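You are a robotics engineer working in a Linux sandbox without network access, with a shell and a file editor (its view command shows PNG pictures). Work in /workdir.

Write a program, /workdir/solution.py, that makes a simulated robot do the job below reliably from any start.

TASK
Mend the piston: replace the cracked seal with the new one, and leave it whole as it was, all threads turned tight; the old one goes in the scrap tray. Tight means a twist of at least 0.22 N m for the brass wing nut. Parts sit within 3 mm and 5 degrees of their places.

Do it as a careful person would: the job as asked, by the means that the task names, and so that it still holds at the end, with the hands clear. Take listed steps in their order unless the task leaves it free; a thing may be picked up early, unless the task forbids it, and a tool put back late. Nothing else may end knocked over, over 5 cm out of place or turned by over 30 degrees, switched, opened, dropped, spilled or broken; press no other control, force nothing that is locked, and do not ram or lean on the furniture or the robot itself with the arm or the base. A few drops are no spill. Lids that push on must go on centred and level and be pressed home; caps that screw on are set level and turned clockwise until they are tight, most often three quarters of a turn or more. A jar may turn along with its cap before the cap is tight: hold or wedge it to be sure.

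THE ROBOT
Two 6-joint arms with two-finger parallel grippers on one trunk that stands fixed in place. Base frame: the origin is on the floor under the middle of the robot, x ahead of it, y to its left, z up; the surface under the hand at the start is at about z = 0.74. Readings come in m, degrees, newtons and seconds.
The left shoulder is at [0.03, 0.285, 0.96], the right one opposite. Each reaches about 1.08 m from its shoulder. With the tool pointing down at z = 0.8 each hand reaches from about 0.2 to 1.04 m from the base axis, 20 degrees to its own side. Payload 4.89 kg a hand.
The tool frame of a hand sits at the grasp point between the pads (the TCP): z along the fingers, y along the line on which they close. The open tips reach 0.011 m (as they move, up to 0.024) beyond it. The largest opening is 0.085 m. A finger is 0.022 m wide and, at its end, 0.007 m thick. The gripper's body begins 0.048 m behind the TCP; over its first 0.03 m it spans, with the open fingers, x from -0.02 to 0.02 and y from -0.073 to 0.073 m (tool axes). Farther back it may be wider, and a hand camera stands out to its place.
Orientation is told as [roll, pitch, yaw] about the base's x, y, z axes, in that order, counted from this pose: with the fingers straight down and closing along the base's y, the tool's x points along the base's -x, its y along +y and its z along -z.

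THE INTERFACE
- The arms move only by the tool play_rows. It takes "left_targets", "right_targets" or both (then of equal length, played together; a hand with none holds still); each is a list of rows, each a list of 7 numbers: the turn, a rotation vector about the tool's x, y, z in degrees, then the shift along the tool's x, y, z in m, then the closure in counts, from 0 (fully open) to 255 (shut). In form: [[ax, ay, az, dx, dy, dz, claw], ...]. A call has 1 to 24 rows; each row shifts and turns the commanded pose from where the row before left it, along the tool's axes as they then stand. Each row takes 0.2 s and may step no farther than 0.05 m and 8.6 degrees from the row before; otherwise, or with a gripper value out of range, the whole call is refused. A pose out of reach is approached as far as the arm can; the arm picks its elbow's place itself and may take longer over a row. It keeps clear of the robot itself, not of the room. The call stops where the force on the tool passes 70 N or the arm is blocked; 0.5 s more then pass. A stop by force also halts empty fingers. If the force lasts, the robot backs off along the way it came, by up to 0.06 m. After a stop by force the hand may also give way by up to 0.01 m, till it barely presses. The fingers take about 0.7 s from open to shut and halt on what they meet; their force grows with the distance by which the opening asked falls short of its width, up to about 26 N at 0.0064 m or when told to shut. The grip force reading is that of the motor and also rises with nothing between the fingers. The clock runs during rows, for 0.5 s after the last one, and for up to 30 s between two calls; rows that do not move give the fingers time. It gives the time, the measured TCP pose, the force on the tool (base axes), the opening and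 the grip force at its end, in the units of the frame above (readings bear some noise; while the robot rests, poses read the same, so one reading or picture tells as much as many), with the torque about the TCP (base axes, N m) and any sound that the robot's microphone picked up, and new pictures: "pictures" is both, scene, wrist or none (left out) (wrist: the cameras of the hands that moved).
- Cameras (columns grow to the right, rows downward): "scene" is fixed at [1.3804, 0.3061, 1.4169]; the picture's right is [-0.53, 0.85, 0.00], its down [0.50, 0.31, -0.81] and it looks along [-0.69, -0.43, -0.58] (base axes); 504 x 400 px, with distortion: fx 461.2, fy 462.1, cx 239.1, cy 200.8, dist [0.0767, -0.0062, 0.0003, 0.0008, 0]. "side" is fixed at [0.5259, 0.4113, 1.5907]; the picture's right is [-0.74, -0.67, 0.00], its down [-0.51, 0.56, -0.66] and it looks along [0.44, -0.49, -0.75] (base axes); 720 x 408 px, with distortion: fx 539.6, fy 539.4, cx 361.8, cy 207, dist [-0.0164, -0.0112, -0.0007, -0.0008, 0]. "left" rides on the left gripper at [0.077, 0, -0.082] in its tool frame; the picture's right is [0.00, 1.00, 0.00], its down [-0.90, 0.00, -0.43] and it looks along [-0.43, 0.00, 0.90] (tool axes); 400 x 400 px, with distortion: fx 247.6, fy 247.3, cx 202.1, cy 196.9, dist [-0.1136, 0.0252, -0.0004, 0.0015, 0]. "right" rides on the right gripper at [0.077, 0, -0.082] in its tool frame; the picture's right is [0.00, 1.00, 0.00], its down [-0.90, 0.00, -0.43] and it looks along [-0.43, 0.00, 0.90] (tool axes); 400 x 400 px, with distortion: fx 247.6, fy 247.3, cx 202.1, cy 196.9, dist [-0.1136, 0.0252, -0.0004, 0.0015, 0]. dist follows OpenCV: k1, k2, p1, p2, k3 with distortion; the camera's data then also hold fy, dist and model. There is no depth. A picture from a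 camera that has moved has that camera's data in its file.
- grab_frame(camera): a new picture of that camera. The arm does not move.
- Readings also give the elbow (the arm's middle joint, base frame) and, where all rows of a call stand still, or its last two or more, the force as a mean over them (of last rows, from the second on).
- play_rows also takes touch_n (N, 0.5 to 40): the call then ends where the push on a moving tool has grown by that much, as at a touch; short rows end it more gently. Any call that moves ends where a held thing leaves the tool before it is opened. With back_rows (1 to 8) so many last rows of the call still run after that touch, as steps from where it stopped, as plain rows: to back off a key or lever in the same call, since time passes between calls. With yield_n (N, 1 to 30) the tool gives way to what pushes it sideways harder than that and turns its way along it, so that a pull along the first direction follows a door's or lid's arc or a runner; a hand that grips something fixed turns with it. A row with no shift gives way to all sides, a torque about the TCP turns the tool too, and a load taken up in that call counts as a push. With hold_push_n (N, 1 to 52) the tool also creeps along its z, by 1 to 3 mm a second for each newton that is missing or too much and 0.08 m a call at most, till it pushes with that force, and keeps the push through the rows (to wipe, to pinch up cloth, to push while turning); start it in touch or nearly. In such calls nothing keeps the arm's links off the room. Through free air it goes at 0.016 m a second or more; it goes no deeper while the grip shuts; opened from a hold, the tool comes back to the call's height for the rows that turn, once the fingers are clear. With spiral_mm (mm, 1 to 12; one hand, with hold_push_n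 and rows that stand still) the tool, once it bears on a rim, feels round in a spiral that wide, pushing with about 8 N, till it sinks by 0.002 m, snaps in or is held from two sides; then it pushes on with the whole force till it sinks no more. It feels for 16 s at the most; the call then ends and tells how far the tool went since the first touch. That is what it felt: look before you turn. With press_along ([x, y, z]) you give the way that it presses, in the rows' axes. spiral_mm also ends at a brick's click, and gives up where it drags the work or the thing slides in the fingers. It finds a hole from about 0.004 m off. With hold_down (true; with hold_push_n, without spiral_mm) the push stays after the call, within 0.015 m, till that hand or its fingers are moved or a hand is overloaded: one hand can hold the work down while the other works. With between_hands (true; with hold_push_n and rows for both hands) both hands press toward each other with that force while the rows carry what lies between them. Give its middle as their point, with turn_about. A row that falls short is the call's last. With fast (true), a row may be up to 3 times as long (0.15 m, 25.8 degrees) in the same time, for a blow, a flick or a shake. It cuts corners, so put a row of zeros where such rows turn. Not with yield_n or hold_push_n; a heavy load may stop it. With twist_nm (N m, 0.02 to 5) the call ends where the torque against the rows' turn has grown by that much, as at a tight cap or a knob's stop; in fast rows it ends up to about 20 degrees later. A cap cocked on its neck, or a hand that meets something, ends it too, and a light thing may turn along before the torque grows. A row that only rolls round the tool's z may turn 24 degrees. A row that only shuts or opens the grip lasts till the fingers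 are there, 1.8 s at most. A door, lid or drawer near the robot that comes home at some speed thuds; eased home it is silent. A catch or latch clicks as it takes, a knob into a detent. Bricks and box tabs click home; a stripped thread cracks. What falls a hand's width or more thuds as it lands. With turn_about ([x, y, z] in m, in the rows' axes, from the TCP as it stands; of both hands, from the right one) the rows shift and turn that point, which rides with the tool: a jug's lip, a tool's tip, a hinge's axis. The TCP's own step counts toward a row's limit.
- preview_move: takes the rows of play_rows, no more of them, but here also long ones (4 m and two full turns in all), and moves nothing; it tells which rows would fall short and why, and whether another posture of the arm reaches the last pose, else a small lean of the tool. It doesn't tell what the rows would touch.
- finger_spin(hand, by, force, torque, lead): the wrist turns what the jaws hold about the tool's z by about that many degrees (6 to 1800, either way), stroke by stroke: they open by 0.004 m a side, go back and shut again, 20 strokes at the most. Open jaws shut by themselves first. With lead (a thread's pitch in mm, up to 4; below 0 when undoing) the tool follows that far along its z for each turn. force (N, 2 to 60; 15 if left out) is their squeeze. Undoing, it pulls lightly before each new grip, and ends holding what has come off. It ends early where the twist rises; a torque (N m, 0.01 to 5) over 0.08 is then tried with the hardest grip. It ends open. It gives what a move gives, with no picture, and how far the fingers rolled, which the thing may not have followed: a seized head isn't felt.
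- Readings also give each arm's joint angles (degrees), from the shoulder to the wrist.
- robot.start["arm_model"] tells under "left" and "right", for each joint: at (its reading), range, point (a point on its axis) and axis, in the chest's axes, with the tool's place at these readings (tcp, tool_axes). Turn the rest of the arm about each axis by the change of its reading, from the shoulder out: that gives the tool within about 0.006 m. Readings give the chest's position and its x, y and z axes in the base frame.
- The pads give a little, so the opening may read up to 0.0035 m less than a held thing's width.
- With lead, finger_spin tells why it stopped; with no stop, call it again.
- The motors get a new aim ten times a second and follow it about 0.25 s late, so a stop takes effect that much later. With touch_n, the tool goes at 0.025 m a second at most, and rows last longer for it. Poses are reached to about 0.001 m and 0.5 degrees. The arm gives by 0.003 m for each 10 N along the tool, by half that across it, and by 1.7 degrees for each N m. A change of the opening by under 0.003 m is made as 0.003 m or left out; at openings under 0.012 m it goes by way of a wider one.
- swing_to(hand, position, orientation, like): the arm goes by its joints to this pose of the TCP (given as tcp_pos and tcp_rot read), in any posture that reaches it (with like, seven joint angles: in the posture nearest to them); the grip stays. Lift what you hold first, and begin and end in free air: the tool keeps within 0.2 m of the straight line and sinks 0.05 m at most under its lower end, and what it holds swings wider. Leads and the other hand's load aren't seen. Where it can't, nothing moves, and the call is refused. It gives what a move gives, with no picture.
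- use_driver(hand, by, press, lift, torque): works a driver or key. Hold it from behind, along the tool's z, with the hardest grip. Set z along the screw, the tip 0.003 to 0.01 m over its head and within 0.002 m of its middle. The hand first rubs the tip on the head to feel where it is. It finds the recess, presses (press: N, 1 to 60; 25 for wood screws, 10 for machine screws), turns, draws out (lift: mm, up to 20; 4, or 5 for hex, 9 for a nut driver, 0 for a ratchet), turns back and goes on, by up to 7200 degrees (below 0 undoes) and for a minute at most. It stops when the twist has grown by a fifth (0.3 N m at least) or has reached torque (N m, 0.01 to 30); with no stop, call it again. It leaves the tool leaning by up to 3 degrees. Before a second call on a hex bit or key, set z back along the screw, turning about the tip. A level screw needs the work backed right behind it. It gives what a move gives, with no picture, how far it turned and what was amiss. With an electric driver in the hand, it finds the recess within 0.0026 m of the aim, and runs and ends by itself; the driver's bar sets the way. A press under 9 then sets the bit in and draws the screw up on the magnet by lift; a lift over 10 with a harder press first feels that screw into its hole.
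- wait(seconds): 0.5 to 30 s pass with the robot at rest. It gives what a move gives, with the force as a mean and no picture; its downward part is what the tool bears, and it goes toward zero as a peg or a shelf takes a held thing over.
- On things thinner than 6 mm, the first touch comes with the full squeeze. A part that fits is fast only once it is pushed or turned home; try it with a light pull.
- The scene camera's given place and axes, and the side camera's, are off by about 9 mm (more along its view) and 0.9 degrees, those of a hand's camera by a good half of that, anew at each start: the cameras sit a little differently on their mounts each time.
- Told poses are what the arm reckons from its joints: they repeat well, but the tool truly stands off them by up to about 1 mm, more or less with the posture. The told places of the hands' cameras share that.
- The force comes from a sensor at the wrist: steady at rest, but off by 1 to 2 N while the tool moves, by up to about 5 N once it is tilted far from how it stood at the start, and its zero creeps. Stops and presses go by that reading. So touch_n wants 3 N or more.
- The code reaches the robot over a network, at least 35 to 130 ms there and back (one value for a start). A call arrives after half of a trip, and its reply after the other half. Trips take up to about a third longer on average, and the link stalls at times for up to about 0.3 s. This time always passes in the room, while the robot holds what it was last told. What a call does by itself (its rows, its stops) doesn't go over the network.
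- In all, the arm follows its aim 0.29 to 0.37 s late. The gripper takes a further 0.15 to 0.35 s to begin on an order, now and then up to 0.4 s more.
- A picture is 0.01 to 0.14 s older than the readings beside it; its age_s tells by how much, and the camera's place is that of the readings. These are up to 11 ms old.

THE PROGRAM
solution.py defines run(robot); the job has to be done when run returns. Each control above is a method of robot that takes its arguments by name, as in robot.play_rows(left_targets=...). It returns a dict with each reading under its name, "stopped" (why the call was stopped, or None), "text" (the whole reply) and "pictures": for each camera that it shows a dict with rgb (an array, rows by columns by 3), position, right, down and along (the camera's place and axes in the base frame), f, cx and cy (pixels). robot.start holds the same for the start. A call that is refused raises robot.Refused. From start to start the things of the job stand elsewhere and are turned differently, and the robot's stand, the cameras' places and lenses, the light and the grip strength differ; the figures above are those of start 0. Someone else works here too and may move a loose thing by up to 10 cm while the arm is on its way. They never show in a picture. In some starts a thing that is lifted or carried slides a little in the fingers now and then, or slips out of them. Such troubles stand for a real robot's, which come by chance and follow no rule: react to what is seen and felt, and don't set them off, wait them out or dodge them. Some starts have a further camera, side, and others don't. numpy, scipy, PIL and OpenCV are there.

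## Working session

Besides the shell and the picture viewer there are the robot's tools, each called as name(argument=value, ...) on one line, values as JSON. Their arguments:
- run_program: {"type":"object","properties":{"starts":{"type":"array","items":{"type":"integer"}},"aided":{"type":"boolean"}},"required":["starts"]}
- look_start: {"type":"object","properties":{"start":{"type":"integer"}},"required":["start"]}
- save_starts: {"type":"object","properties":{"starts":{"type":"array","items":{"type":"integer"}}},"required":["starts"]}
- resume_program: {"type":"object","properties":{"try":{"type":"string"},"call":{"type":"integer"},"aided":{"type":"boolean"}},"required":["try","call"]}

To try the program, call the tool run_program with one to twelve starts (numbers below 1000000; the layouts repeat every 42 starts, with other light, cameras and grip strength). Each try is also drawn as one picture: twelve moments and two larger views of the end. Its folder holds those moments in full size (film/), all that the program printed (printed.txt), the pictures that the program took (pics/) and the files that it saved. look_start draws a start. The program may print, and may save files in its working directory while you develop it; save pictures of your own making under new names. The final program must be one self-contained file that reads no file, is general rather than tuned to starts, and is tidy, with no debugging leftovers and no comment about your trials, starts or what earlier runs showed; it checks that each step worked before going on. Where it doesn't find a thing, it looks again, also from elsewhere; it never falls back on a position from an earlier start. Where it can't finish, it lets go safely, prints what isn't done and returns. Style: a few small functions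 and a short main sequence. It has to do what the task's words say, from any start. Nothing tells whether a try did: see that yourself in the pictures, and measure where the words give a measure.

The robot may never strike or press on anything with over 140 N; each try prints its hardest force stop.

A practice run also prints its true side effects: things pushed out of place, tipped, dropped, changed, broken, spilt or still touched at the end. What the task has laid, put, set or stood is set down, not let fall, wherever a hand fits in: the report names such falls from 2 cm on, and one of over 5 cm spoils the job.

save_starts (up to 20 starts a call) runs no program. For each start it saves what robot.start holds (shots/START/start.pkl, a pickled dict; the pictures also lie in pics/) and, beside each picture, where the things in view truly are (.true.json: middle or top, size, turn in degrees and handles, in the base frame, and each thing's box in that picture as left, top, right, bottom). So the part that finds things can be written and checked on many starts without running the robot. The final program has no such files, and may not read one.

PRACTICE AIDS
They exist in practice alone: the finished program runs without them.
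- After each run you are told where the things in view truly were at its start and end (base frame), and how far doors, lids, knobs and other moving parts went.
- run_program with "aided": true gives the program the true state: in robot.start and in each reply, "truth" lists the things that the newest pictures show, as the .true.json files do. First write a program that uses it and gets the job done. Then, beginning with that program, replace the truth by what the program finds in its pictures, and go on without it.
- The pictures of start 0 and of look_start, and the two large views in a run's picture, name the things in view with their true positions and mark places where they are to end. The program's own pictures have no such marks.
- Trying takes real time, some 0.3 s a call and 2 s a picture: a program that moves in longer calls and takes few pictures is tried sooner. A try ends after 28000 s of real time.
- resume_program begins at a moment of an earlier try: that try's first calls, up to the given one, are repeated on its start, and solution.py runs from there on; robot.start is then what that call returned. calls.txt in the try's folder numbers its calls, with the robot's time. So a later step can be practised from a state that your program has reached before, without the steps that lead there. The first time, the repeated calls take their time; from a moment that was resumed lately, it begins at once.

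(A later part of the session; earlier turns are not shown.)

```bash
cd /workdir; cut -c1-260 runs/012_start4/log.txt | grep -v " look " | awk 'NR<75 || NR>118' | head -150
```

```text
   0.0 c0  >> survey
   2.2 c1    play r 7  [379.7 -262.2 1129.7] [0.0 0.0] e [0.4 0.2 -0.3] F [0.6 0.6 0.3] Mz -0.01 w 85.2 q4 110 
   5.3 c2    play l 12  [760.2 0.0 1070.0] [-0.0 0.0] e [0.2 0.0 0.0] F [-0.2 0.2 0.0] Mz 0.02 w 85.2 q4 30 
   5.3 c3    SPOT leaflet 0.99 [898.3 -295.5 872.5] tilt 0 yaw 6 ('err [-11.7 -5.5 -0.5]', 0, -174.0)
   5.3 c3    >> calibrate_hand
   9.6 c4      play l 14  [766.0 -7.8 920.4] [90.4 0.0] e [0.7 -0.2 0.4] F [-0.1 0.0 0.4] Mz 0.00 w 85.2 q4 49 
  13.1 c6      play l 13  [766.0 -7.9 920.4] [0.5 0.0] e [0.7 -0.3 0.4] F [0.0 0.2 0.4] Mz 0.02 w 85.2 q4 49 
  16.5 c8      play l 13  [766.0 -8.0 920.5] [-89.5 -0.0] e [0.7 -0.4 0.5] F [0.2 0.1 0.5] Mz 0.03 w 85.2 q4 49 
  18.4 c10      play l 5  [765.5 53.9 909.6] [-89.5 -20.0] e [0.6 -0.0 0.5] F [1.0 -0.2 1.0] Mz 0.03 w 85.2 q4 70 
  18.4 c11      CAL [779.9 -10.1] mount [-2.5 3.3 8.6] [[0.78, -0.01, 0.862]]
  18.4 c11    SPOT leaflet 0.84 [779.4 -307.0 872.5] tilt 0 yaw 8 ('err [-130.6 -17.0 -0.5]', 0, -174.0)
  18.4 c11    SPOT scrap tray 0.95 [957.5 8.6 754.0] tilt 0 yaw 0 ('err [-2.5 -1.4 10.0]', None, 180.0)
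  18.4 c11    SPOT new seal 0.89 [807.9 87.0 749.0] tilt 0 yaw 0 ('err [-0.1 -0.0 0.0]', 0, 16.0)
  18.4 c11    WINGS 0 edge [0.31 -0.49] [1.56 0.21]
  18.4 c11  >> remove wing nut
  18.4 c11    >> unscrew
  18.4 c11      >> take wing nut
  23.8 c12        play l 17  [780.3 -9.8 926.7] [0.1 -0.1] e [0.4 0.3 0.9] F [0.3 0.4 -0.1] Mz 0.02 w 66.3 q4 44 
  26.7 c13        play l 11 {'touch_n': 4} [780.6 -9.9 876.5] [0.1 -0.1] e [0.7 0.2 0.7] F [-0.2 0.1 0.6] Mz 0.01 w 66.3 q4 49 
  28.5 c14        play l 1  [780.6 -10.0 876.6] [0.1 -0.1] e [0.7 0.1 0.8] F [-0.4 -0.6 0.4] Mz 0.01 w 19.5 q4 49 
  28.5 c14        << take True
  30.0 c15      play l 4  [780.2 -9.5 876.9] [68.2 0.1] e [0.3 0.6 0.8] F [-0.5 0.9 0.1] Mz -0.02 w 19.5 q4 49 
  30.0 c15      >> threaded
  31.4 c16        play l 3  [780.2 -9.5 876.9] [68.2 0.1] e [0.3 0.6 -3.7] F [-2.4 0.9 -6.7] Mz -0.01 w 19.5 q4 49 
  32.3 c17        play l 1  [780.2 -9.5 876.9] [68.2 0.1] e [0.3 0.6 0.8] F [-3.5 1.8 0.4] Mz 0.01 w 19.5 q4 49 
  32.3 c17        << threaded True
  34.3 c18      play l 1  [780.3 -9.5 876.9] [68.2 0.1] e [0.4 0.6 0.8] F [0.1 0.0 0.1] Mz 0.01 w 66.3 q4 49 
  35.3 c19      play l 1  [780.3 -9.6 876.9] [68.2 0.1] e [0.4 0.5 0.8] F [0.0 -0.3 0.2] Mz 0.02 w 66.0 q4 49 
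  37.6 c20      play l 8  [780.5 -10.3 877.0] [-111.5 -0.3] e [0.6 -0.2 0.9] F [0.2 -0.2 0.4] Mz 0.00 w 66.0 q4 48 
  39.6 c21      play l 1  [780.1 -9.9 877.0] [-111.5 -0.3] e [0.2 0.2 0.9] F [-2.5 1.0 0.4] Mz 0.01 w 19.5 q4 48 
  42.0 c22      play l 8  [779.9 -10.2 877.8] [68.1 -0.1] e [-0.0 -0.1 1.0] F [-3.6 1.9 0.7] Mz -0.02 w 19.5 q4 48 
  42.0 c22      >> threaded
  43.3 c23        play l 3  [779.9 -10.2 877.8] [68.3 -0.1] e [-0.0 -0.1 -3.5] F [-2.4 1.4 -6.4] Mz 0.00 w 19.5 q4 48 
  44.3 c24        play l 1  [779.9 -10.2 877.8] [68.3 -0.1] e [-0.0 -0.1 1.0] F [-3.5 2.0 0.6] Mz -0.01 w 19.5 q4 48 
  44.3 c24        << threaded True
  46.6 c25      play l 1  [779.9 -10.2 877.8] [68.3 -0.1] e [-0.0 -0.1 1.0] F [0.3 -0.2 0.0] Mz 0.02 w 66.3 q4 48 
  47.6 c26      play l 1  [779.9 -10.2 877.8] [68.3 -0.1] e [-0.0 -0.1 1.0] F [0.2 -0.1 0.2] Mz 0.02 w 66.3 q4 48 
  49.9 c27      play l 8  [780.7 -10.6 877.7] [-111.6 -0.2] e [0.8 -0.5 0.9] F [-0.1 -0.1 0.1] Mz 0.00 w 66.3 q4 48 
  51.7 c28      play l 1  [779.8 -10.3 877.9] [-111.6 -0.1] e [-0.1 -0.2 1.1] F [-2.7 1.1 0.9] Mz 0.01 w 19.5 q4 48 
  54.0 c29      play l 8  [779.8 -10.0 878.5] [68.3 -0.1] e [-0.1 0.1 0.9] F [-3.3 2.3 0.8] Mz -0.02 w 19.5 q4 49 
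  54.0 c29      >> threaded
  55.4 c30        play l 3  [779.9 -10.0 878.5] [68.6 -0.1] e [-0.0 0.1 -3.6] F [-2.3 1.3 -7.2] Mz -0.03 w 19.5 q4 48 
  56.4 c31        play l 1  [779.9 -10.0 878.5] [68.6 -0.1] e [-0.0 0.1 0.9] F [-3.4 2.0 0.0] Mz -0.01 w 19.5 q4 48 
  56.4 c31        << threaded True
  58.5 c32      play l 1  [779.9 -10.0 878.5] [68.7 -0.1] e [-0.0 0.1 0.9] F [0.1 0.1 -0.2] Mz 0.01 w 66.3 q4 48 
  59.5 c33      play l 1  [779.9 -10.0 878.5] [68.7 -0.1] e [-0.0 0.1 0.9] F [-0.1 0.3 0.1] Mz 0.00 w 66.3 q4 48 
  61.8 c34      play l 8  [780.6 -10.4 878.7] [-111.5 0.1] e [0.7 -0.3 1.1] F [0.1 0.1 0.2] Mz 0.01 w 66.9 q4 48 
  63.6 c35      play l 1  [780.0 -10.1 879.0] [-111.5 0.1] e [0.1 0.0 1.4] F [-2.7 1.5 0.7] Mz 0.01 w 19.5 q4 48 
  66.0 c36      play l 8  [780.1 -10.0 879.6] [68.3 0.3] e [0.2 0.1 1.3] F [-4.1 1.6 0.9] Mz -0.03 w 19.5 q4 48 
  66.0 c36      >> threaded
  67.3 c37        play l 3  [780.1 -10.0 879.6] [68.4 0.3] e [0.2 0.1 -3.2] F [-2.8 0.9 -6.3] Mz -0.03 w 19.5 q4 48 
  68.3 c38        play l 1  [780.1 -10.0 879.6] [68.4 0.3] e [0.2 0.1 1.3] F [-4.0 1.6 0.4] Mz -0.02 w 19.5 q4 48 
  68.3 c38        << threaded True
  70.5 c39      play l 1  [780.1 -10.0 879.6] [68.4 0.3] e [0.2 0.1 1.3] F [0.0 -0.2 0.1] Mz -0.01 w 66.3 q4 48 
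  71.4 c40      play l 1  [780.1 -10.0 879.6] [68.4 0.3] e [0.2 0.1 1.3] F [-0.1 0.1 0.2] Mz 0.00 w 66.3 q4 48 
  73.8 c41      play l 8  [780.8 -10.7 879.1] [-111.6 -0.1] e [0.9 -0.6 0.8] F [-0.1 0.2 0.4] Mz 0.00 w 66.3 q4 48 
  75.5 c42      play l 1  [779.9 -10.1 879.0] [-111.5 -0.1] e [-0.0 0.0 0.7] F [-2.1 1.0 0.5] Mz 0.01 w 19.5 q4 48 
  77.9 c43      play l 8  [779.9 -10.0 879.7] [68.2 0.1] e [-0.0 0.1 0.6] F [-4.5 2.1 1.4] Mz -0.03 w 19.5 q4 48 
  77.9 c43      >> threaded
  79.2 c44        play l 3  [779.9 -10.0 879.7] [68.3 0.1] e [-0.0 0.1 -3.9] F [-2.5 1.2 -6.6] Mz -0.02 w 19.5 q4 48 
  80.2 c45        play l 1  [779.9 -10.0 879.7] [68.3 0.1] e [-0.0 0.1 0.6] F [-3.6 1.8 0.4] Mz -0.02 w 19.5 q4 48 
  80.2 c45        << threaded True
  82.4 c46      play l 1  [779.9 -10.0 879.8] [68.3 0.1] e [-0.0 0.1 0.7] F [0.2 -0.1 0.3] Mz 0.01 w 66.3 q4 48 
  83.3 c47      play l 1  [779.9 -10.0 879.8] [68.3 0.1] e [-0.0 0.1 0.7] F [0.1 0.0 0.1] Mz 0.01 w 66.3 q4 48 
  85.7 c48      play l 8  [780.9 -10.5 880.4] [-111.7 -0.1] e [1.0 -0.4 1.3] F [0.0 -0.2 0.4] Mz 0.00 w 66.3 q4 48 
  87.4 c49      play l 1  [780.0 -10.4 880.2] [-111.7 -0.1] e [0.1 -0.3 1.1] F [-2.8 1.3 0.4] Mz 0.00 w 19.5 q4 48 
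  89.8 c50      play l 8  [780.1 -10.0 880.9] [68.5 0.1] e [0.2 0.1 1.1] F [-4.0 2.0 1.6] Mz -0.03 w 19.5 q4 48 
  89.8 c50      >> threaded
  91.2 c51        play l 3  [780.1 -10.1 880.9] [68.7 0.1] e [0.2 0.0 -3.4] F [-2.3 1.0 -6.6] Mz -0.02 w 19.5 q4 48 
  92.1 c52        play l 1  [780.1 -10.1 880.9] [68.7 0.1] e [0.2 0.0 1.1] F [-3.7 1.6 0.5] Mz -0.01 w 19.5 q4 48 
  92.1 c52        << threaded True
  94.5 c53      play l 1  [780.1 -10.1 880.9] [68.7 0.1] e [0.2 0.0 1.1] F [0.1 0.0 0.3] Mz 0.00 w 66.3 q4 48 
  95.5 c54      play l 1  [780.1 -10.0 880.9] [68.7 0.1] e [0.2 0.1 1.1] F [0.2 -0.1 0.4] Mz 0.00 w 66.3 q4 48 
  97.8 c55      play l 8  [780.6 -10.3 880.7] [-111.5 -0.0] e [0.7 -0.2 0.9] F [-0.1 0.0 0.1] Mz -0.01 w 66.3 q4 48 
 157.4 c90      play l 8  [780.7 -10.5 885.1] [-111.6 -0.0] e [0.8 -0.4 1.5] F [0.0 0.2 0.1] Mz -0.01 w 66.3 q4 47 
 159.1 c91      play l 1  [780.0 -10.3 885.0] [-111.6 0.1] e [0.1 -0.2 1.4] F [-2.5 1.2 0.2] Mz 0.00 w 19.5 q4 47 
 161.4 c92      play l 8  [780.0 -9.8 885.9] [68.1 0.2] e [0.1 0.3 1.6] F [-3.5 1.5 0.7] Mz -0.02 w 19.5 q4 48 
 161.4 c92      >> threaded
 162.8 c93        play l 3  [780.0 -9.8 885.9] [68.3 0.2] e [0.1 0.3 -2.9] F [-2.2 0.8 -6.3] Mz -0.01 w 19.5 q4 48 
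 163.8 c94        play l 1  [780.0 -9.8 885.9] [68.3 0.2] e [0.1 0.3 1.6] F [-3.7 1.7 0.4] Mz -0.01 w 19.5 q4 48 
 163.8 c94        << threaded True
 166.0 c95      play l 1  [780.0 -9.8 885.9] [68.3 0.2] e [0.1 0.3 1.6] F [0.6 -0.1 -0.2] Mz 0.01 w 66.9 q4 48 
 166.9 c96      play l 1  [780.0 -9.8 885.9] [68.3 0.2] e [0.1 0.3 1.6] F [0.3 0.1 0.0] Mz 0.01 w 66.9 q4 48 
 169.3 c97      play l 8  [780.6 -10.5 885.1] [-111.6 0.1] e [0.7 -0.4 0.8] F [0.1 -0.1 0.1] Mz 0.00 w 66.9 q4 48 
 171.0 c98      play l 1  [780.1 -10.1 885.3] [-111.5 0.1] e [0.2 0.0 1.0] F [-2.4 1.4 0.3] Mz 0.01 w 19.5 q4 48 
 173.4 c99      play l 8  [780.4 -10.2 886.4] [68.4 0.1] e [0.5 -0.1 1.3] F [0.0 -0.2 0.1] Mz 0.00 w 19.5 q4 48 
 173.4 c99      >> threaded
 174.8 c100        play l 3  [780.0 -10.2 890.2] [68.4 0.1] e [0.1 -0.1 0.6] F [0.2 -0.3 -0.6] Mz -0.01 w 19.5 q4 47 
 174.8 c100        << threaded False
 175.9 c101      play l 2  [780.3 -10.4 916.7] [68.4 0.1] e [0.4 -0.3 1.7] F [0.3 0.0 -0.5] Mz 0.00 w 19.5 q4 45 
 175.9 c101    >> set_down
 179.7 c102      play l 15  [750.5 -130.3 803.3] [0.3 0.2] e [0.7 -0.1 1.0] F [0.2 -0.2 -0.2] Mz 0.01 w 19.5 q4 36 
 182.3 c103      play l 10 {'touch_n': 4} [750.7 -130.5 766.8] [0.3 0.2] e [0.9 -0.3 9.5] F [0.1 -0.2 1.2] Mz 0.02 w 19.5 q4 37 stopped in row 10 (left hand): the force on the tool changed by as much as was asked; the commanded pose now lies on the row's line,
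 183.6 c104      play l 1  [750.7 -130.5 766.7] [0.3 0.2] e [0.9 -0.3 -0.1] F [-0.1 0.0 0.4] Mz 0.02 w 28.5 q4 37 
 186.0 c105      play l 8  [751.5 -130.0 914.6] [0.3 0.2] e [1.7 0.2 -0.4] F [0.2 0.2 0.0] Mz -0.01 w 28.5 q4 25 
 186.0 c105      << set_down True
 186.0 c105  >> remove spacer
 186.0 c105    >> take spacer
 188.0 c106      play l 6  [780.8 -10.1 909.1] [0.3 0.2] e [0.9 0.0 -0.7] F [0.2 -0.6 0.3] Mz 0.01 w 47.7 q4 45 
 190.9 c107      play l 11 {'touch_n': 4} [781.0 -10.2 859.0] [0.3 0.2] e [1.1 -0.1 -0.8] F [0.1 0.0 0.6] Mz 0.02 w 47.7 q4 49 
 193.2 c108      play l 1  [781.0 -10.2 859.1] [0.3 0.2] e [1.1 -0.1 -0.7] F [0.0 -0.1 0.2] Mz 0.03 w 20.7 q4 49 
 193.2 c108      << take True
 194.5 c109    play l 3  [780.5 -10.0 914.4] [0.3 0.1] e [0.6 0.1 -0.6] F [0.1 0.1 -0.8] Mz -0.02 w 20.7 q4 45 
 194.5 c109    >> set_down
 197.3 c110      play l 10  [631.1 -10.9 800.3] [0.3 0.1] e [0.2 -0.8 0.2] F [0.2 -0.1 0.2] Mz 0.02 w 20.7 q4 84 
 199.8 c111      play l 10 {'touch_n': 4} [631.3 -11.0 765.3] [0.3 0.2] e [0.4 -0.9 10.2] F [0.6 -0.2 1.0] Mz 0.01 w 20.7 q4 84 stopped in row 9 (left hand): the force on the tool changed by as much as was asked; the commanded pose now lies on the row's line, 
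 201.1 c112      play l 1  [631.2 -11.0 765.3] [0.3 0.2] e [0.3 -0.9 0.0] F [0.1 -0.1 0.5] Mz 0.02 w 29.7 q4 84 
 203.5 c113      play l 8  [631.3 -11.0 914.9] [0.3 0.1] e [0.4 -0.9 -0.1] F [0.2 0.1 -0.1] Mz 0.00 w 29.7 q4 78 
 203.5 c113      << set_down True
 203.5 c113  >> remove follower
 203.5 c113    >> take follower
 205.7 c114      play l 7  [780.4 -9.9 894.0] [0.3 0.2] e [0.5 0.2 -0.8] F [0.1 0.1 0.4] Mz 0.01 w 49.5 q4 47 
 208.7 c115      play l 11 {'touch_n': 4} [780.2 -9.9 844.1] [0.3 0.1] e [0.3 0.2 -0.7] F [0.4 -0.1 0.4] Mz 0.02 w 49.5 q4 50 
 210.9 c116      play l 1  [780.2 -9.8 844.1] [0.3 0.1] e [0.3 0.3 -0.7] F [0.3 0.4 0.6] Mz 0.01 w 24.0 q4 50 
 210.9 c116      << take True
 212.4 c117    play l 4  [780.6 -10.1 914.6] [0.3 0.1] e [0.7 0.0 -0.4] F [0.2 0.1 -1.6] Mz 0.00 w 24.0 q4 45 
 212.4 c117    >> set_down
 215.0 c118      play l 9  [661.0 -101.2 813.3] [0.3 0.1] e [0.8 -1.1 0.1] F [0.2 -0.4 -1.4] Mz 0.02 w 24.0 q4 65 
 217.5 c119      play l 10 {'touch_n': 4} [660.4 -101.1 777.9] [0.3 0.1] e [0.2 -1.0 9.7] F [0.0 0.3 1.1] Mz 0.01 w 24.0 q4 66 stopped in row 9 (left hand): the force on the tool changed by as much as was asked; the commanded pose now lies on the row's line, a
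 218.7 c120      play l 1  [660.4 -101.1 777.9] [0.3 0.1] e [0.2 -1.0 0.0] F [0.1 0.0 0.3] Mz 0.03 w 33.3 q4 66 
 220.8 c121      play l 7  [660.6 -100.5 915.0] [0.3 0.1] e [0.4 -0.4 0.0] F [0.3 -0.2 -0.1] Mz 0.02 w 33.3 q4 59 
 220.8 c121      << set_down True
 220.8 c121  >> scrap cracked seal
 223.4 c122    play l 9  [889.9 9.7 927.0] [0.1 -19.9] e [0.8 1.1 -0.9] F [-0.1 0.3 -0.2] Mz 0.01 w 85.2 q4 41 
 223.4 c123    SPOT scrap tray 0.98 [958.7 10.2 754.0] tilt 0 yaw -0 ('err [-1.3 0.2 10.0]', None, 180.0)
 223.4 c123    >> take cracked seal
 225.8 c124      play l 7  [772.6 -10.0 877.5] [0.2 -24.7] e [0.3 0.1 0.2] F [0.5 0.3 -0.1] Mz 0.02 w 80.4 q4 75 
 228.7 c125      play l 11 {'touch_n': 4} [772.8 -10.0 827.4] [0.2 -24.7] e [0.5 0.1 0.1] F [0.2 0.8 0.0] Mz 0.00 w 80.4 q4 76 
 231.0 c126      play l 1  [772.8 -9.9 827.4] [0.2 -24.7] e [0.5 0.2 0.1] F [0.3 0.6 -0.3] Mz 0.01 w 54.0 q4 76 
 231.0 c126      << take True
 232.7 c127    play l 5  [772.9 -9.5 914.6] [0.2 -24.7] e [0.6 0.6 -0.4] F [0.2 0.7 -0.6] Mz -0.02 w 54.0 q4 73 
 232.7 c127    >> set_down
 236.1 c128      play l 13  [955.1 17.8 803.8] [-59.8 -24.9] e [-0.1 1.4 -0.7] F [1.3 -0.2 -0.1] Mz 0.03 w 54.0 q4 26 
 238.5 c129      play l 10 {'touch_n': 4} [955.0 17.5 769.5] [-59.8 -25.0] e [-0.2 1.1 10.0] F [1.4 -0.2 2.0] Mz 0.03 w 54.0 q4 26 stopped in row 9 (left hand): the force on the tool changed by as much as was asked; the commanded pose now lies on the row's lin
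 239.9 c130      play l 1  [955.0 17.5 769.5] [-59.8 -25.0] e [-0.2 1.1 0.0] F [1.2 -0.2 0.6] Mz 0.03 w 62.7 q4 26 
 242.2 c131      play l 8  [955.5 17.6 914.6] [-59.8 -24.9] e [0.3 1.2 -0.4] F [1.0 -0.2 0.4] Mz 0.03 w 62.7 q4 16 
 242.2 c131      << set_down True
 242.2 c131    >> in_tray cracked seal
 245.0 c132      play l 10  [890.1 11.9 928.3] [0.3 -19.8] e [-0.0 0.7 0.4] F [0.7 0.8 -0.4] Mz -0.01 w 85.2 q4 42 
 245.0 c133      SPOT cracked seal 0.89 [960.6 11.0 753.0] tilt 180 yaw 0 ('err [1.6 -0.0 0.0]', 0, 120.0)
 245.0 c133      SPOT scrap tray 0.97 [958.8 9.8 754.0] tilt 0 yaw -0 ('err [-1.2 -0.2 10.0]', None, 180.0)
 245.0 c133      << in_tray True
 245.0 c133  >> refit new seal
 245.0 c133    >> fetch new seal
 245.0 c133      >> pick_up new seal
 248.0 c134        play l 9  [808.0 87.4 837.7] [15.0 0.1] e [0.1 0.4 0.1] F [0.4 0.2 0.4] Mz 0.03 w 85.2 q4 57 
 248.0 c135        SPOT new seal 0.96 [807.1 86.8 749.0] tilt 0 yaw 0 ('err [-0.9 -0.2 0.0]', 0, 16.0)
 248.0 c135        >> take new seal
 250.1 c136          play l 2  [806.9 87.4 812.9] [15.0 0.1] e [-0.2 0.6 0.3] F [0.1 -0.1 0.1] Mz 0.01 w 80.4 q4 59 
 253.1 c137          play l 11 {'touch_n': 4} [807.2 87.4 762.7] [15.0 0.1] e [0.1 0.6 0.1] F [0.1 -0.4 0.4] Mz 0.03 w 80.4 q4 60 
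```

```bash
cd /workdir && cut -c1-420 runs/012_start28/log.txt | head -45; echo ...;  cut -c1-420 runs/012_start28/log.txt | tail -42
```

```text
   0.0 c0  >> survey
   1.9 c1    play r 6  [371.0 -245.2 1129.4] [-0.0 0.0] e [0.8 0.1 -0.6] F [-0.2 0.0 0.0] Mz 0.00 w 85.0 q4 110 
   4.4 c2    play l 9  [760.0 0.0 1070.2] [-0.1 0.0] e [0.0 0.0 0.2] F [-0.3 0.2 0.2] Mz 0.01 w 85.0 q4 30 
   4.4 c3    look 1
   4.4 c3    SPOT leaflet 1.00 [872.6 -250.7 872.5] tilt 0 yaw -7 ('err [2.6 -3.7 -0.5]', 0, 172.0)
   4.4 c3    >> calibrate_hand
   8.8 c4      play l 15  [823.9 -30.8 917.6] [93.0 9.9] e [-0.1 -0.1 0.3] F [-0.2 0.1 1.1] Mz 0.02 w 85.0 q4 36 
   8.8 c5      look 2
  12.8 c6      play l 16  [794.5 -63.3 918.1] [2.7 -10.2] e [0.2 0.1 0.8] F [0.0 0.1 0.9] Mz 0.00 w 85.0 q4 44 
  12.8 c7      look 3
  16.2 c8      play l 13  [824.2 -30.5 917.3] [-87.2 -10.1] e [0.2 0.2 0.0] F [0.2 0.0 0.4] Mz 0.01 w 85.0 q4 36 
  16.2 c9      look 4
  17.8 c10      play l 4  [822.5 -0.7 909.5] [-87.1 -19.8] e [0.0 -0.3 0.4] F [0.6 0.1 1.1] Mz -0.02 w 85.0 q4 50 
  17.8 c11      look 5
  17.8 c11      CAL [830.3 -61.1] mount [4.0 2.5 -6.1] [[0.83, -0.06, 0.862]]
  17.8 c11    SPOT leaflet 0.78 [862.6 -303.7 872.5] tilt 0 yaw -7 ('err [-7.4 -56.7 -0.5]', 0, 172.0)
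  17.8 c11    SPOT scrap tray 0.95 [1008.9 -41.6 754.0] tilt 0 yaw -0 ('err [-1.1 -1.6 10.0]', None, 180.0)
  17.8 c11    SPOT new seal 0.92 [594.2 -76.1 749.0] tilt 0 yaw 0 ('err [0.2 -0.1 0.0]', 0, -18.0)
  17.8 c11    WINGS 0 edge [0.37 -0.56] [1.54 0.16]
  17.8 c11  >> remove wing nut
  23.3 c12    play l 18  [373.4 251.5 1129.8] [0.1 -0.3] e [-0.3 0.2 -0.2] F [-0.1 0.0 0.5] Mz 0.00 w 85.0 q4 110 
  23.3 c12    >> calibrate_hand
  27.4 c13      play r 17  [829.7 -60.7 920.5] [89.8 -0.2] e [-0.6 0.4 0.5] F [-0.5 -0.1 -0.2] Mz 0.00 w 85.0 q4 41 
  27.4 c14      look 6
  30.8 c15      play r 13  [830.5 -60.9 920.4] [-0.0 -0.2] e [0.2 0.2 0.4] F [-0.1 0.2 0.1] Mz 0.00 w 85.0 q4 41 
  30.8 c16      look 7
  34.2 c17      play r 13  [830.6 -61.2 920.4] [-90.1 -0.2] e [0.3 -0.1 0.4] F [-0.3 -0.1 0.3] Mz 0.00 w 85.0 q4 41 
  34.2 c18      look 8
  35.6 c19      play r 3  [830.6 -29.6 917.2] [-90.0 -10.0] e [0.2 0.3 -0.1] F [-0.2 0.2 0.4] Mz 0.02 w 85.0 q4 23 
  35.6 c20      look 9
  35.6 c20      CAL [830.4 -61.7] mount [3.4 -3.2 7.1] [[0.83, -0.06, 0.862]]
  35.6 c20    >> unscrew
  35.6 c20      >> take wing nut
  39.5 c21        play r 15  [831.0 -61.1 926.3] [0.1 -0.2] e [0.6 0.6 0.5] F [-0.1 0.4 0.1] Mz 0.02 w 66.3 q4 40 
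  42.4 c22        play r 11 {'touch_n': 4} [830.8 -61.2 876.4] [-0.0 -0.2] e [0.4 0.5 0.6] F [-0.3 -0.3 0.5] Mz 0.03 w 65.9 q4 45 
  43.9 c23        play r 1  [830.9 -61.0 875.9] [0.0 -0.2] e [0.5 0.7 0.1] F [0.2 0.2 0.7] Mz 0.02 w 19.5 q4 45 
  43.9 c23        << take True
  45.6 c24      play r 5  [829.3 -59.8 876.2] [105.8 -0.2] e [-1.1 1.9 -0.0] F [-2.8 4.2 0.4] Mz -0.03 w 19.5 q4 44 
  45.6 c24      >> threaded
  46.9 c25        play r 3  [829.3 -59.8 876.3] [106.0 -0.2] e [-1.1 1.9 -4.4] F [0.2 5.1 -8.4] Mz -0.04 w 19.5 q4 45 
  47.8 c26        play r 1  [829.3 -59.8 876.3] [106.0 -0.2] e [-1.1 1.9 0.1] F [-4.6 3.1 0.5] Mz -0.02 w 19.5 q4 44 
  47.8 c26        << threaded True
  49.9 c27      play r 1  [829.3 -59.8 876.3] [106.0 -0.2] e [-1.1 1.9 0.1] F [-0.2 0.1 0.3] Mz 0.01 w 66.3 q4 44 
  50.8 c28      play r 1  [829.3 -59.8 876.3] [106.0 -0.2] e [-1.1 1.9 0.1] F [-0.1 0.1 0.4] Mz 0.00 w 66.3 q4 44 
  53.1 c29      play r 8  [830.9 -61.4 876.7] [-74.4 -0.1] e [0.5 0.3 0.5] F [-0.2 0.4 0.4] Mz 0.00 w 66.3 q4 44 
...
 194.9 c113      play r 1  [681.0 -1.4 766.4] [0.1 0.0] e [0.6 0.4 0.0] F [0.0 0.2 0.5] Mz 0.02 w 28.9 q4 77 
 197.2 c114      play r 8  [680.9 -1.3 915.5] [0.2 0.0] e [0.5 0.5 0.5] F [0.2 -0.2 0.0] Mz -0.02 w 28.9 q4 71 
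 197.2 c114      << set_down True
 197.2 c114  >> remove spacer
 197.2 c114    >> take spacer
 199.3 c115      play r 7  [831.0 -61.9 910.6] [0.2 0.0] e [0.6 -0.2 0.8] F [-0.4 0.2 0.1] Mz -0.01 w 46.8 q4 42 
 202.2 c116      play r 11 {'touch_n': 4} [831.0 -61.8 860.2] [0.2 0.0] e [0.6 -0.1 0.4] F [-0.6 0.1 -0.2] Mz 0.00 w 46.8 q4 46 
 203.7 c117      play r 1  [831.0 -61.6 860.6] [0.2 0.0] e [0.6 0.1 0.8] F [-0.3 1.0 0.9] Mz 0.00 w 21.1 q4 46 
 203.7 c117      << take True
 205.0 c118    play r 3  [831.3 -61.9 915.3] [0.2 0.0] e [0.9 -0.2 0.3] F [0.2 0.0 -0.6] Mz -0.02 w 21.1 q4 41 
 205.0 c118    >> set_down
 207.5 c119      play r 9  [801.1 58.4 802.7] [0.1 -0.2] e [0.1 0.1 1.1] F [-0.2 0.3 -0.1] Mz 0.03 w 20.7 q4 36 
 209.9 c120      play r 10 {'touch_n': 4} [801.4 58.5 766.2] [0.1 -0.2] e [0.4 0.2 9.6] F [-0.3 0.3 1.3] Mz 0.02 w 20.7 q4 38 stopped in row 9 (right hand): the force on the tool changed by as much as was asked; the commanded pose now lies on the row's line, as far along as the tool got
 211.2 c121      play r 1  [801.4 58.5 766.2] [0.1 -0.2] e [0.4 0.2 0.0] F [-0.2 -0.1 0.4] Mz 0.01 w 30.0 q4 38 
 213.5 c122      play r 8  [801.7 58.7 915.1] [0.1 -0.3] e [0.7 0.4 0.1] F [0.0 0.4 0.3] Mz -0.01 w 30.0 q4 26 
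 213.5 c122      << set_down True
 213.5 c122  >> remove follower
 213.5 c122    >> take follower
 215.4 c123      play r 6  [831.2 -62.1 894.8] [0.1 -0.2] e [0.8 -0.4 -0.0] F [-0.3 0.4 0.1] Mz 0.01 w 49.9 q4 43 
 218.3 c124      play r 11 {'touch_n': 4} [830.8 -61.8 844.7] [0.1 -0.2] e [0.4 -0.1 -0.1] F [-0.4 0.2 0.5] Mz 0.01 w 49.9 q4 47 
 219.8 c125      play r 1  [830.8 -61.5 844.8] [0.1 -0.3] e [0.4 0.2 -0.0] F [-0.5 1.1 0.5] Mz 0.02 w 24.2 q4 47 
 219.8 c125      << take True
 221.3 c126    play r 4  [831.2 -61.7 915.1] [0.1 -0.2] e [0.8 -0.0 0.1] F [-0.7 0.2 -1.8] Mz 0.00 w 24.2 q4 41 
 221.3 c126    >> set_down
 223.6 c127      play r 8  [711.8 -61.7 813.6] [0.1 -0.3] e [0.8 -0.0 -0.3] F [-0.2 -0.1 -1.4] Mz 0.02 w 24.2 q4 77 
 226.0 c128      play r 10 {'touch_n': 4} [711.3 -61.9 779.0] [0.1 -0.3] e [0.3 -0.2 10.1] F [-0.6 0.1 0.8] Mz 0.01 w 24.2 q4 78 stopped in row 9 (right hand): the force on the tool changed by as much as was asked; the commanded pose now lies on the row's line, as far along as the tool got
 227.3 c129      play r 1  [711.3 -61.9 778.9] [0.1 -0.3] e [0.3 -0.2 -0.1] F [-0.5 0.1 0.3] Mz 0.00 w 33.5 q4 78 
 229.4 c130      play r 7  [711.5 -61.8 914.8] [0.1 -0.3] e [0.5 -0.1 -0.2] F [-0.2 0.0 0.1] Mz -0.02 w 33.5 q4 72 
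 229.4 c130      << set_down True
 229.4 c130  >> scrap cracked seal
 231.7 c131    play r 8  [940.7 -41.8 927.9] [0.1 -19.8] e [0.3 -0.2 -0.0] F [-0.4 0.2 0.0] Mz -0.01 w 85.0 q4 26 
 231.7 c132    look 10
 231.7 c132    SPOT scrap tray 0.97 [1009.1 -41.6 754.0] tilt 0 yaw 0 ('err [-0.9 -1.6 10.0]', None, 180.0)
 231.7 c132    >> take cracked seal
 234.4 c133      play r 24  [904.6 -45.6 922.7] [32.4 -5.0] e [76.6 6.9 45.3] F [0.2 0.0 0.2] Mz 0.00 w 80.3 q4 2 
 236.7 c134      play r 18  [877.2 -49.5 917.9] [49.5 2.0] e [49.2 3.0 40.5] F [0.1 0.6 0.1] Mz -0.01 w 80.3 q4 6 
 237.6 c135      play r 15  [874.8 -50.0 917.1] [50.9 2.4] e [46.8 2.5 39.7] F [0.1 0.4 0.1] Mz 0.00 w 80.3 q4 5 
 237.6 c135      FAILURE in take the arm does not get where it is sent
 237.6 c135    FAILURE in scrap the arm does not get where it is sent
 237.6 c135  >> clear_away
 239.1 c136    play r 1  [875.0 -49.9 917.6] [50.9 2.4] e [0.2 0.1 0.5] F [0.0 0.5 0.3] Mz 0.00 w 66.3 q4 5 
 243.5 c137    play r 18  [369.7 -244.6 1130.6] [0.0 -0.1] e [-0.5 0.7 0.6] F [0.0 0.6 0.3] Mz -0.01 w 66.3 q4 110 
```

```bash
cd /workdir && cut -c1-215 runs/012_start4/log.txt | grep -v " look " | awk '$1>253' | awk '$1<372 || $1>497'; cut -c1-200 runs/012_start28/log.txt | awk '$1>53 && $1<70'
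```

```text
 253.1 c137          play l 11 {'touch_n': 4} [807.2 87.4 762.7] [15.0 0.1] e [0.1 0.6 0.1] F [0.1 -0.4 0.4] Mz 0.03 w 80.4 q4 60 
 255.3 c138          play l 1  [807.2 87.3 763.0] [15.0 0.1] e [0.1 0.5 0.4] F [0.1 -0.5 0.1] Mz 0.02 w 54.0 q4 60 
 255.3 c138          << take True
 257.7 c139        play l 8  [806.8 87.2 914.7] [15.0 0.3] e [-0.3 0.4 -0.3] F [0.3 -0.3 -0.3] Mz 0.00 w 54.0 q4 52 
 257.7 c139    >> slide_on
 259.4 c140      play l 5  [780.3 -10.0 892.7] [0.3 0.1] e [0.2 0.1 0.7] F [0.2 0.4 0.6] Mz 0.01 w 54.0 q4 47 
 263.4 c141      play l 16 {'touch_n': 4} [780.3 -9.7 825.2] [0.3 0.1] e [0.2 0.4 4.2] F [-0.1 -0.2 1.0] Mz 0.01 w 54.0 q4 52 stopped in row 16 (left hand): the force on the tool changed by as much as was asked; the
 264.8 c142      play l 1  [780.3 -9.7 825.2] [0.3 0.1] e [0.2 0.4 0.0] F [0.2 0.0 0.2] Mz 0.01 w 62.7 q4 52 
 266.5 c143      play l 5  [780.2 -9.8 914.6] [0.3 0.1] e [0.1 0.3 -0.4] F [0.2 0.1 -0.2] Mz 0.01 w 62.7 q4 45 
 266.5 c143      << slide_on True
 266.5 c143    >> seated new seal
 268.1 c144      play l 2  [780.2 -9.8 914.7] [0.3 0.1] e [0.3 0.3 -0.3] F [0.1 -0.3 0.0] Mz 0.00 w 44.7 q4 45 
 272.3 c145      play l 17 {'touch_n': 8} [780.4 -10.0 841.5] [0.3 0.1] e [0.5 0.1 5.6] F [0.2 -0.1 1.6] Mz 0.02 w 44.7 q4 51 stopped in row 17 (left hand): the force on the tool changed by as much as was asked; the
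 273.9 c146      play l 4  [780.5 -9.9 914.9] [0.3 0.0] e [0.6 0.2 -0.1] F [-0.2 -0.1 -0.2] Mz 0.00 w 44.7 q4 45 
 273.9 c146      << seated True
 273.9 c146  >> refit follower
 273.9 c146    >> fetch follower
 273.9 c146      >> pick_up follower
 276.2 c147        play l 8  [660.9 -101.6 853.3] [0.3 0.1] e [0.8 -0.4 -0.3] F [0.0 -0.3 0.4] Mz 0.01 w 84.9 q4 63 
 276.2 c148        SPOT follower 0.90 [661.2 -101.0 754.0] tilt 0 yaw 0 ('err [1.2 0.0 0.0]', 0, 180.0)
 276.2 c148        >> take follower
 278.3 c149          play l 2  [662.4 -100.9 829.0] [0.3 0.1] e [1.2 0.1 0.2] F [0.1 -0.5 0.5] Mz 0.03 w 49.5 q4 64 
 281.3 c150          play l 11 {'touch_n': 4} [662.7 -101.2 779.0] [0.3 0.1] e [1.5 -0.2 0.2] F [0.4 0.0 0.3] Mz 0.03 w 49.5 q4 65 
 283.5 c151          play l 1  [662.7 -101.2 779.2] [0.3 0.1] e [1.5 -0.2 0.4] F [0.2 0.6 0.4] Mz 0.02 w 24.0 q4 65 
 283.5 c151          << take True
 285.7 c152        play l 7  [662.1 -101.3 915.4] [0.3 0.1] e [0.9 -0.3 0.4] F [-0.1 -0.3 -1.4] Mz 0.00 w 24.0 q4 59 
 285.7 c152    >> slide_on
 287.9 c153      play l 7  [781.8 -9.6 908.4] [0.3 0.1] e [0.5 0.5 0.2] F [0.3 -0.3 -1.5] Mz 0.03 w 24.0 q4 46 
 291.6 c154      play l 15 {'touch_n': 4} [781.8 -9.7 845.0] [0.3 -0.0] e [0.5 0.4 3.8] F [0.4 -0.4 0.9] Mz 0.04 w 24.0 q4 50 stopped in row 15 (left hand): the force on the tool changed by as much as was asked; the
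 292.8 c155      play l 1  [781.8 -9.6 844.9] [0.3 -0.0] e [0.5 0.5 -0.1] F [0.3 -0.4 0.6] Mz 0.03 w 33.3 q4 50 
 294.3 c156      play l 4  [781.8 -9.9 915.0] [0.3 -0.0] e [0.5 0.2 0.0] F [0.2 -0.4 -0.1] Mz 0.00 w 33.3 q4 45 
 294.3 c156      << slide_on True
 294.3 c156    >> seated follower
 296.2 c157      play l 2  [780.8 -9.5 915.0] [0.3 -0.0] e [0.9 0.6 0.0] F [0.0 -0.2 -0.3] Mz 0.01 w 16.5 q4 45 
 299.7 c158      play l 14 {'touch_n': 8} [780.8 -9.4 857.9] [0.3 0.0] e [0.9 0.7 6.1] F [0.5 -0.2 1.9] Mz 0.05 w 16.5 q4 50 stopped in row 14 (left hand): the force on the tool changed by as much as was asked; the 
 301.0 c159      play l 3  [780.8 -9.5 915.1] [0.3 -0.0] e [0.9 0.6 0.1] F [0.4 -0.4 -0.2] Mz 0.00 w 16.5 q4 45 
 301.0 c159      << seated True
 301.0 c159  >> refit spacer
 301.0 c159    >> fetch spacer
 301.0 c159      >> pick_up spacer
 303.6 c160        play l 9  [631.5 -11.2 840.7] [0.3 0.0] e [1.3 -0.2 -0.3] F [0.1 -0.3 0.3] Mz 0.02 w 85.2 q4 82 
 303.6 c161        SPOT spacer 0.85 [630.0 -11.1 748.0] tilt 0 yaw 0 ('err [-0.0 -0.1 0.0]', 0, 180.0)
 303.6 c161        >> take spacer
 305.0 c162          play l 2  [631.7 -11.2 815.4] [0.3 0.0] e [1.7 -0.1 -0.4] F [0.2 -0.3 0.2] Mz 0.02 w 47.1 q4 83 
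 308.0 c163          play l 11 {'touch_n': 4} [631.6 -11.1 765.4] [0.3 0.0] e [1.6 0.0 -0.4] F [0.2 -0.5 0.4] Mz 0.03 w 47.1 q4 85 
 309.5 c164          play l 1  [631.6 -11.1 765.3] [0.3 0.0] e [1.6 0.0 -0.5] F [0.1 -0.4 0.3] Mz 0.02 w 20.7 q4 85 
 309.5 c164          << take True
 311.9 c165        play l 8  [631.3 -11.2 914.1] [0.3 0.0] e [1.3 -0.1 -0.9] F [0.3 -0.1 -0.7] Mz 0.00 w 20.7 q4 78 
 311.9 c165    >> slide_on
 314.1 c166      play l 7  [782.9 -9.5 893.6] [0.3 0.0] e [1.4 0.6 -0.7] F [0.1 -0.1 0.2] Mz 0.01 w 20.7 q4 47 
 315.4 c167      play l 9 {'touch_n': 4} [782.7 -10.0 885.8] [0.3 0.0] e [1.2 0.1 30.5] F [-1.1 -0.3 0.3] Mz 0.00 w 20.7 q4 47 stopped in row 4 (left hand): the force on the tool changed by as much as was asked; the
 320.5 c168      play l 3 {'hold_push_n': 5, 'spiral_mm': 5} [782.1 -9.6 859.3] [0.3 0.0] e [0.6 0.5 -26.5] F [0.3 -0.5 1.0] Mz 0.03 w 20.7 q4 49 the left tool went since the first touch: [-0.0004, 0.0, -0.0266] sto
 321.7 c169      play l 2 {'touch_n': 4} [782.1 -9.7 859.3] [0.3 0.0] e [0.0 -0.1 4.0] F [-0.1 -0.2 1.1] Mz 0.02 w 20.7 q4 49 stopped in row 2 (left hand): the force on the tool changed by as much as was asked; the 
 323.1 c170      play l 1  [782.1 -9.7 859.3] [0.3 0.0] e [0.0 -0.1 0.0] F [0.1 -0.4 0.3] Mz 0.02 w 29.7 q4 49 
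 324.4 c171      play l 3  [782.4 -10.0 915.0] [0.3 -0.1] e [0.3 -0.4 0.0] F [0.0 0.0 -0.3] Mz 0.00 w 29.7 q4 45 
 324.4 c171      << slide_on True
 324.4 c171    >> seated spacer
 325.6 c172      play l 2  [780.4 -10.4 914.9] [-0.2 -0.1] e [0.5 -0.3 -0.1] F [0.1 -0.1 0.1] Mz 0.01 w 15.6 q4 45 
 328.6 c173      play l 11 {'touch_n': 8} [780.4 -10.4 873.9] [-0.2 -0.1] e [0.5 -0.3 6.1] F [0.0 0.0 1.4] Mz 0.03 w 15.6 q4 49 stopped in row 11 (left hand): the force on the tool changed by as much as was asked; t
 329.9 c174      play l 3  [780.3 -10.4 914.8] [-0.2 -0.2] e [0.4 -0.3 -0.2] F [0.6 0.0 0.1] Mz 0.01 w 15.6 q4 45 
 329.9 c174      << seated True
 329.9 c174  >> refit wing nut
 329.9 c174    >> fetch wing nut
 329.9 c174      >> pick_up wing nut
 332.3 c175        play l 8  [750.9 -131.3 839.9] [-0.1 -0.1] e [0.1 -0.8 -0.4] F [0.1 0.0 0.3] Mz 0.02 w 85.2 q4 33 
 332.3 c176        SPOT wing nut 0.69 [751.3 -130.4 752.2] tilt 0 yaw -2 ('err [0.3 -0.4 0.2]', 0, 179.0)
 332.3 c176        >> take wing nut
 333.9 c177          play l 2  [751.9 -130.4 815.5] [-1.6 -0.1] e [0.6 0.0 -0.3] F [0.2 -0.1 0.6] Mz 0.02 w 46.5 q4 35 
 336.8 c178          play l 11 {'touch_n': 4} [752.1 -130.5 765.5] [-1.6 -0.1] e [0.8 -0.1 -0.3] F [0.0 -0.1 0.4] Mz 0.02 w 46.5 q4 37 
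 338.4 c179          play l 1  [752.1 -130.5 765.5] [-1.6 -0.1] e [0.8 -0.1 -0.3] F [-0.1 0.0 0.4] Mz 0.02 w 19.5 q4 37 
 338.4 c179          << take True
 340.7 c180        play l 8  [751.7 -130.5 913.7] [-1.6 -0.1] e [0.4 -0.1 -1.3] F [-0.2 0.1 -0.6] Mz 0.01 w 19.5 q4 25 
 340.7 c180    >> slide_on
 342.7 c181      play l 6  [780.8 -10.4 893.6] [16.5 0.0] e [0.1 -0.5 -0.9] F [-0.2 -0.2 0.5] Mz 0.02 w 19.5 q4 47 
 344.2 c182      play l 4 {'touch_n': 4} [781.1 -9.9 884.3] [16.5 0.0] e [0.4 0.0 3.8] F [-0.1 -0.1 1.0] Mz 0.02 w 19.5 q4 48 stopped in row 4 (left hand): the force on the tool changed by as much as was asked; the 
 344.2 c182      >> tighten
 345.1 c183        play l 1  [781.1 -9.9 884.3] [16.5 0.0] e [0.4 0.0 1.0] F [0.2 -0.1 3.0] Mz 0.01 w 19.5 q4 48 
 349.5 c184        play l 18 {'twist_nm': 0.12} [779.6 -11.2 883.7] [-112.4 -0.1] e [-0.0 -0.3 0.9] F [-1.0 -2.7 0.3] Mz 0.04 w 19.5 q4 48 
 349.5 c184        >> threaded
 350.9 c185          play l 3  [779.6 -11.2 883.7] [-112.4 -0.2] e [-0.0 -0.3 -3.6] F [0.6 -3.7 -6.3] Mz 0.04 w 19.5 q4 48 
 351.8 c186          play l 1  [779.6 -11.2 883.7] [-112.4 -0.2] e [-0.0 -0.3 0.9] F [-4.1 -1.3 1.1] Mz 0.03 w 19.5 q4 48 
 351.8 c186          << threaded True
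 353.8 c187        play l 1  [779.5 -11.1 883.6] [-112.5 -0.1] e [-0.1 -0.2 0.8] F [0.1 -0.2 0.2] Mz 0.01 w 66.0 q4 48 
 354.8 c188        play l 1  [780.7 -10.4 883.5] [-112.0 -0.1] e [0.8 -0.3 0.7] F [0.1 0.0 0.0] Mz 0.01 w 66.0 q4 48 
 357.3 c189        play l 8  [780.6 -10.5 883.4] [67.9 0.1] e [0.7 -0.4 0.6] F [-0.1 0.3 0.2] Mz 0.01 w 66.0 q4 48 
 358.9 c190        play l 1  [780.1 -10.3 883.4] [68.0 0.1] e [0.2 -0.2 0.6] F [-2.2 1.2 0.3] Mz 0.01 w 19.5 q4 48 
 364.4 c191        play l 24 {'twist_nm': 0.12} [780.2 -10.0 882.7] [-112.2 0.1] e [0.3 0.1 0.7] F [-3.8 1.5 0.1] Mz 0.05 w 19.5 q4 48 
 366.8 c192        play l 1  [780.2 -10.0 882.8] [-112.2 0.1] e [0.3 0.1 0.8] F [-0.3 0.1 0.3] Mz 0.01 w 66.3 q4 48 
 367.7 c193        play l 1  [780.2 -10.0 882.8] [-112.2 0.1] e [0.3 0.1 0.8] F [-0.2 -0.1 0.3] Mz 0.01 w 66.3 q4 48 
 370.2 c194        play l 8  [780.0 -10.0 883.8] [68.0 0.0] e [0.1 0.1 1.8] F [0.2 0.2 0.4] Mz 0.01 w 66.3 q4 48 
 371.7 c195        play l 1  [779.9 -10.0 883.8] [68.0 -0.0] e [-0.0 0.1 1.8] F [-0.3 0.6 0.3] Mz 0.01 w 19.5 q4 48 
 499.8 c241        play l 24 {'twist_nm': 0.12} [780.0 -10.1 883.0] [-112.3 0.0] e [0.1 0.0 8.5] F [-3.2 2.0 0.6] Mz 0.05 w 19.5 q4 48 
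 502.2 c242        play l 1  [780.0 -10.1 883.0] [-112.3 0.0] e [0.1 0.0 8.5] F [0.3 0.1 0.3] Mz 0.01 w 65.7 q4 48 
 503.2 c243        play l 1  [780.0 -10.1 883.0] [-112.3 0.0] e [0.1 0.0 8.5] F [0.3 0.0 0.1] Mz 0.01 w 65.7 q4 48 
 505.5 c244        play l 8  [780.8 -10.3 883.3] [68.0 0.0] e [0.9 -0.2 8.8] F [0.1 0.0 0.3] Mz 0.01 w 65.7 q4 48 
 507.3 c245        play l 1  [779.9 -9.9 884.0] [68.0 -0.0] e [-0.0 0.2 9.5] F [-2.3 1.3 1.3] Mz -0.02 w 19.5 q4 48 
 509.8 c246        play l 24 {'twist_nm': 0.12} [779.9 -10.0 883.8] [13.0 -0.0] e [-0.0 0.1 10.0] F [0.5 0.0 0.3] Mz -0.09 w 19.5 q4 48 stopped in row 8 (left hand): the torque grew by the amount asked; the commande
 510.8 c247        play l 1  [779.9 -10.0 883.8] [10.7 0.0] e [-0.0 -0.0 0.0] F [0.4 -0.2 0.2] Mz 0.12 w 19.5 q4 48 
 511.8 c248        play l 1  [779.9 -9.9 883.8] [7.6 0.0] e [-0.0 0.1 0.0] F [0.6 0.1 0.2] Mz 0.17 w 19.5 q4 48 
 512.8 c249        play l 1  [780.4 -10.1 888.7] [4.6 -0.3] e [0.5 -0.1 4.9] F [-0.5 1.3 8.9] Mz 0.11 w 3.9 q4 48 
 513.7 c250        play l 1  [780.4 -10.0 888.7] [1.9 -0.3] e [0.5 -0.0 5.0] F [-0.8 1.2 8.1] Mz 0.26 w 3.9 q4 48 
 514.7 c251        play l 1  [780.4 -10.0 888.7] [-1.4 -0.2] e [0.5 -0.0 5.0] F [-2.4 1.8 8.5] Mz 0.17 w 3.9 q4 48 
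 515.6 c252        play l 1  [780.5 -9.4 888.7] [-4.3 -0.4] e [0.6 0.6 5.0] F [-1.6 1.9 8.5] Mz 0.12 w 3.9 q4 48 
 516.6 c253        play l 1  [780.9 -9.2 888.8] [-6.8 -0.1] e [0.9 0.8 5.1] F [-0.6 3.8 8.5] Mz 0.35 w 3.9 q4 47 
 518.6 c254        play l 1  [780.9 -9.2 888.6] [-6.9 0.0] e [0.9 0.8 4.9] F [0.6 0.4 0.2] Mz 0.01 w 66.3 q4 48 
 519.7 c255        play l 2  [779.9 -10.1 915.3] [-7.8 -0.1] e [-0.1 -0.1 0.3] F [0.6 0.2 -0.2] Mz 0.01 w 66.3 q4 45 
 519.7 c255        << tighten True
 519.7 c255      << slide_on True
 519.7 c255  >> clear_away
 520.7 c256    play l 1  [779.8 -10.0 915.1] [-7.8 0.0] e [-0.2 0.0 0.1] F [0.7 0.1 -0.1] Mz 0.00 w 66.3 q4 45 
 524.8 c257    play l 17  [389.5 287.3 1128.6] [0.3 -0.1] e [-2.1 -2.9 -1.4] F [0.9 -0.1 -0.4] Mz 0.01 w 66.3 q4 110 
 526.0 c258    play l 2  [391.9 290.6 1130.4] [0.3 0.0] e [0.3 0.4 0.4] F [0.5 0.2 -0.3] Mz 0.02 w 66.3 q4 110 
  53.1 c29      play r 8  [830.9 -61.4 876.7] [-74.4 -0.1] e [0.5 0.3 0.5] F [-0.2 0.4 0.4] Mz 0.00 w 66.3 q4 44 
  54.8 c30      play r 1  [830.0 -61.5 876.5] [-74.3 -0.1] e [-0.4 0.2 0.3] F [-3.4 -1.2 0.5] Mz 0.02 w 19.5 q4 45 
  57.1 c31      play r 8  [829.6 -60.2 877.4] [106.0 -0.1] e [-0.8 1.5 0.4] F [-2.9 4.2 0.2] Mz -0.04 w 19.5 q4 44 
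  57.1 c31      >> threaded
  58.4 c32        play r 3  [829.7 -60.3 877.4] [106.2 -0.2] e [-0.7 1.4 -4.1] F [-4.9 2.8 -6.2] Mz 0.01 w 19.5 q4 44 
  59.3 c33        play r 1  [829.7 -60.3 877.4] [106.2 -0.2] e [-0.7 1.4 0.4] F [-6.3 2.2 0.6] Mz 0.00 w 19.5 q4 44 
  59.3 c33        << threaded True
  61.4 c34      play r 1  [829.8 -60.3 877.6] [106.4 -0.2] e [-0.6 1.4 0.6] F [-0.1 0.4 -0.1] Mz 0.00 w 66.3 q4 44 
  62.3 c35      play r 1  [829.8 -60.3 877.6] [106.4 -0.2] e [-0.6 1.4 0.6] F [-0.2 0.1 0.2] Mz 0.00 w 66.3 q4 44 
  64.7 c36      play r 8  [830.8 -61.6 877.6] [-74.3 -0.2] e [0.4 0.1 0.6] F [-0.3 0.1 -0.2] Mz 0.00 w 66.3 q4 45 
  66.4 c37      play r 1  [829.9 -61.6 877.2] [-74.3 -0.2] e [-0.5 0.1 0.2] F [-2.4 -0.5 0.5] Mz 0.00 w 19.5 q4 44 
  68.7 c38      play r 8  [829.3 -59.9 878.2] [106.0 -0.1] e [-1.1 1.8 0.5] F [-3.3 4.2 0.1] Mz -0.04 w 19.5 q4 44 
  68.7 c38      >> threaded
```

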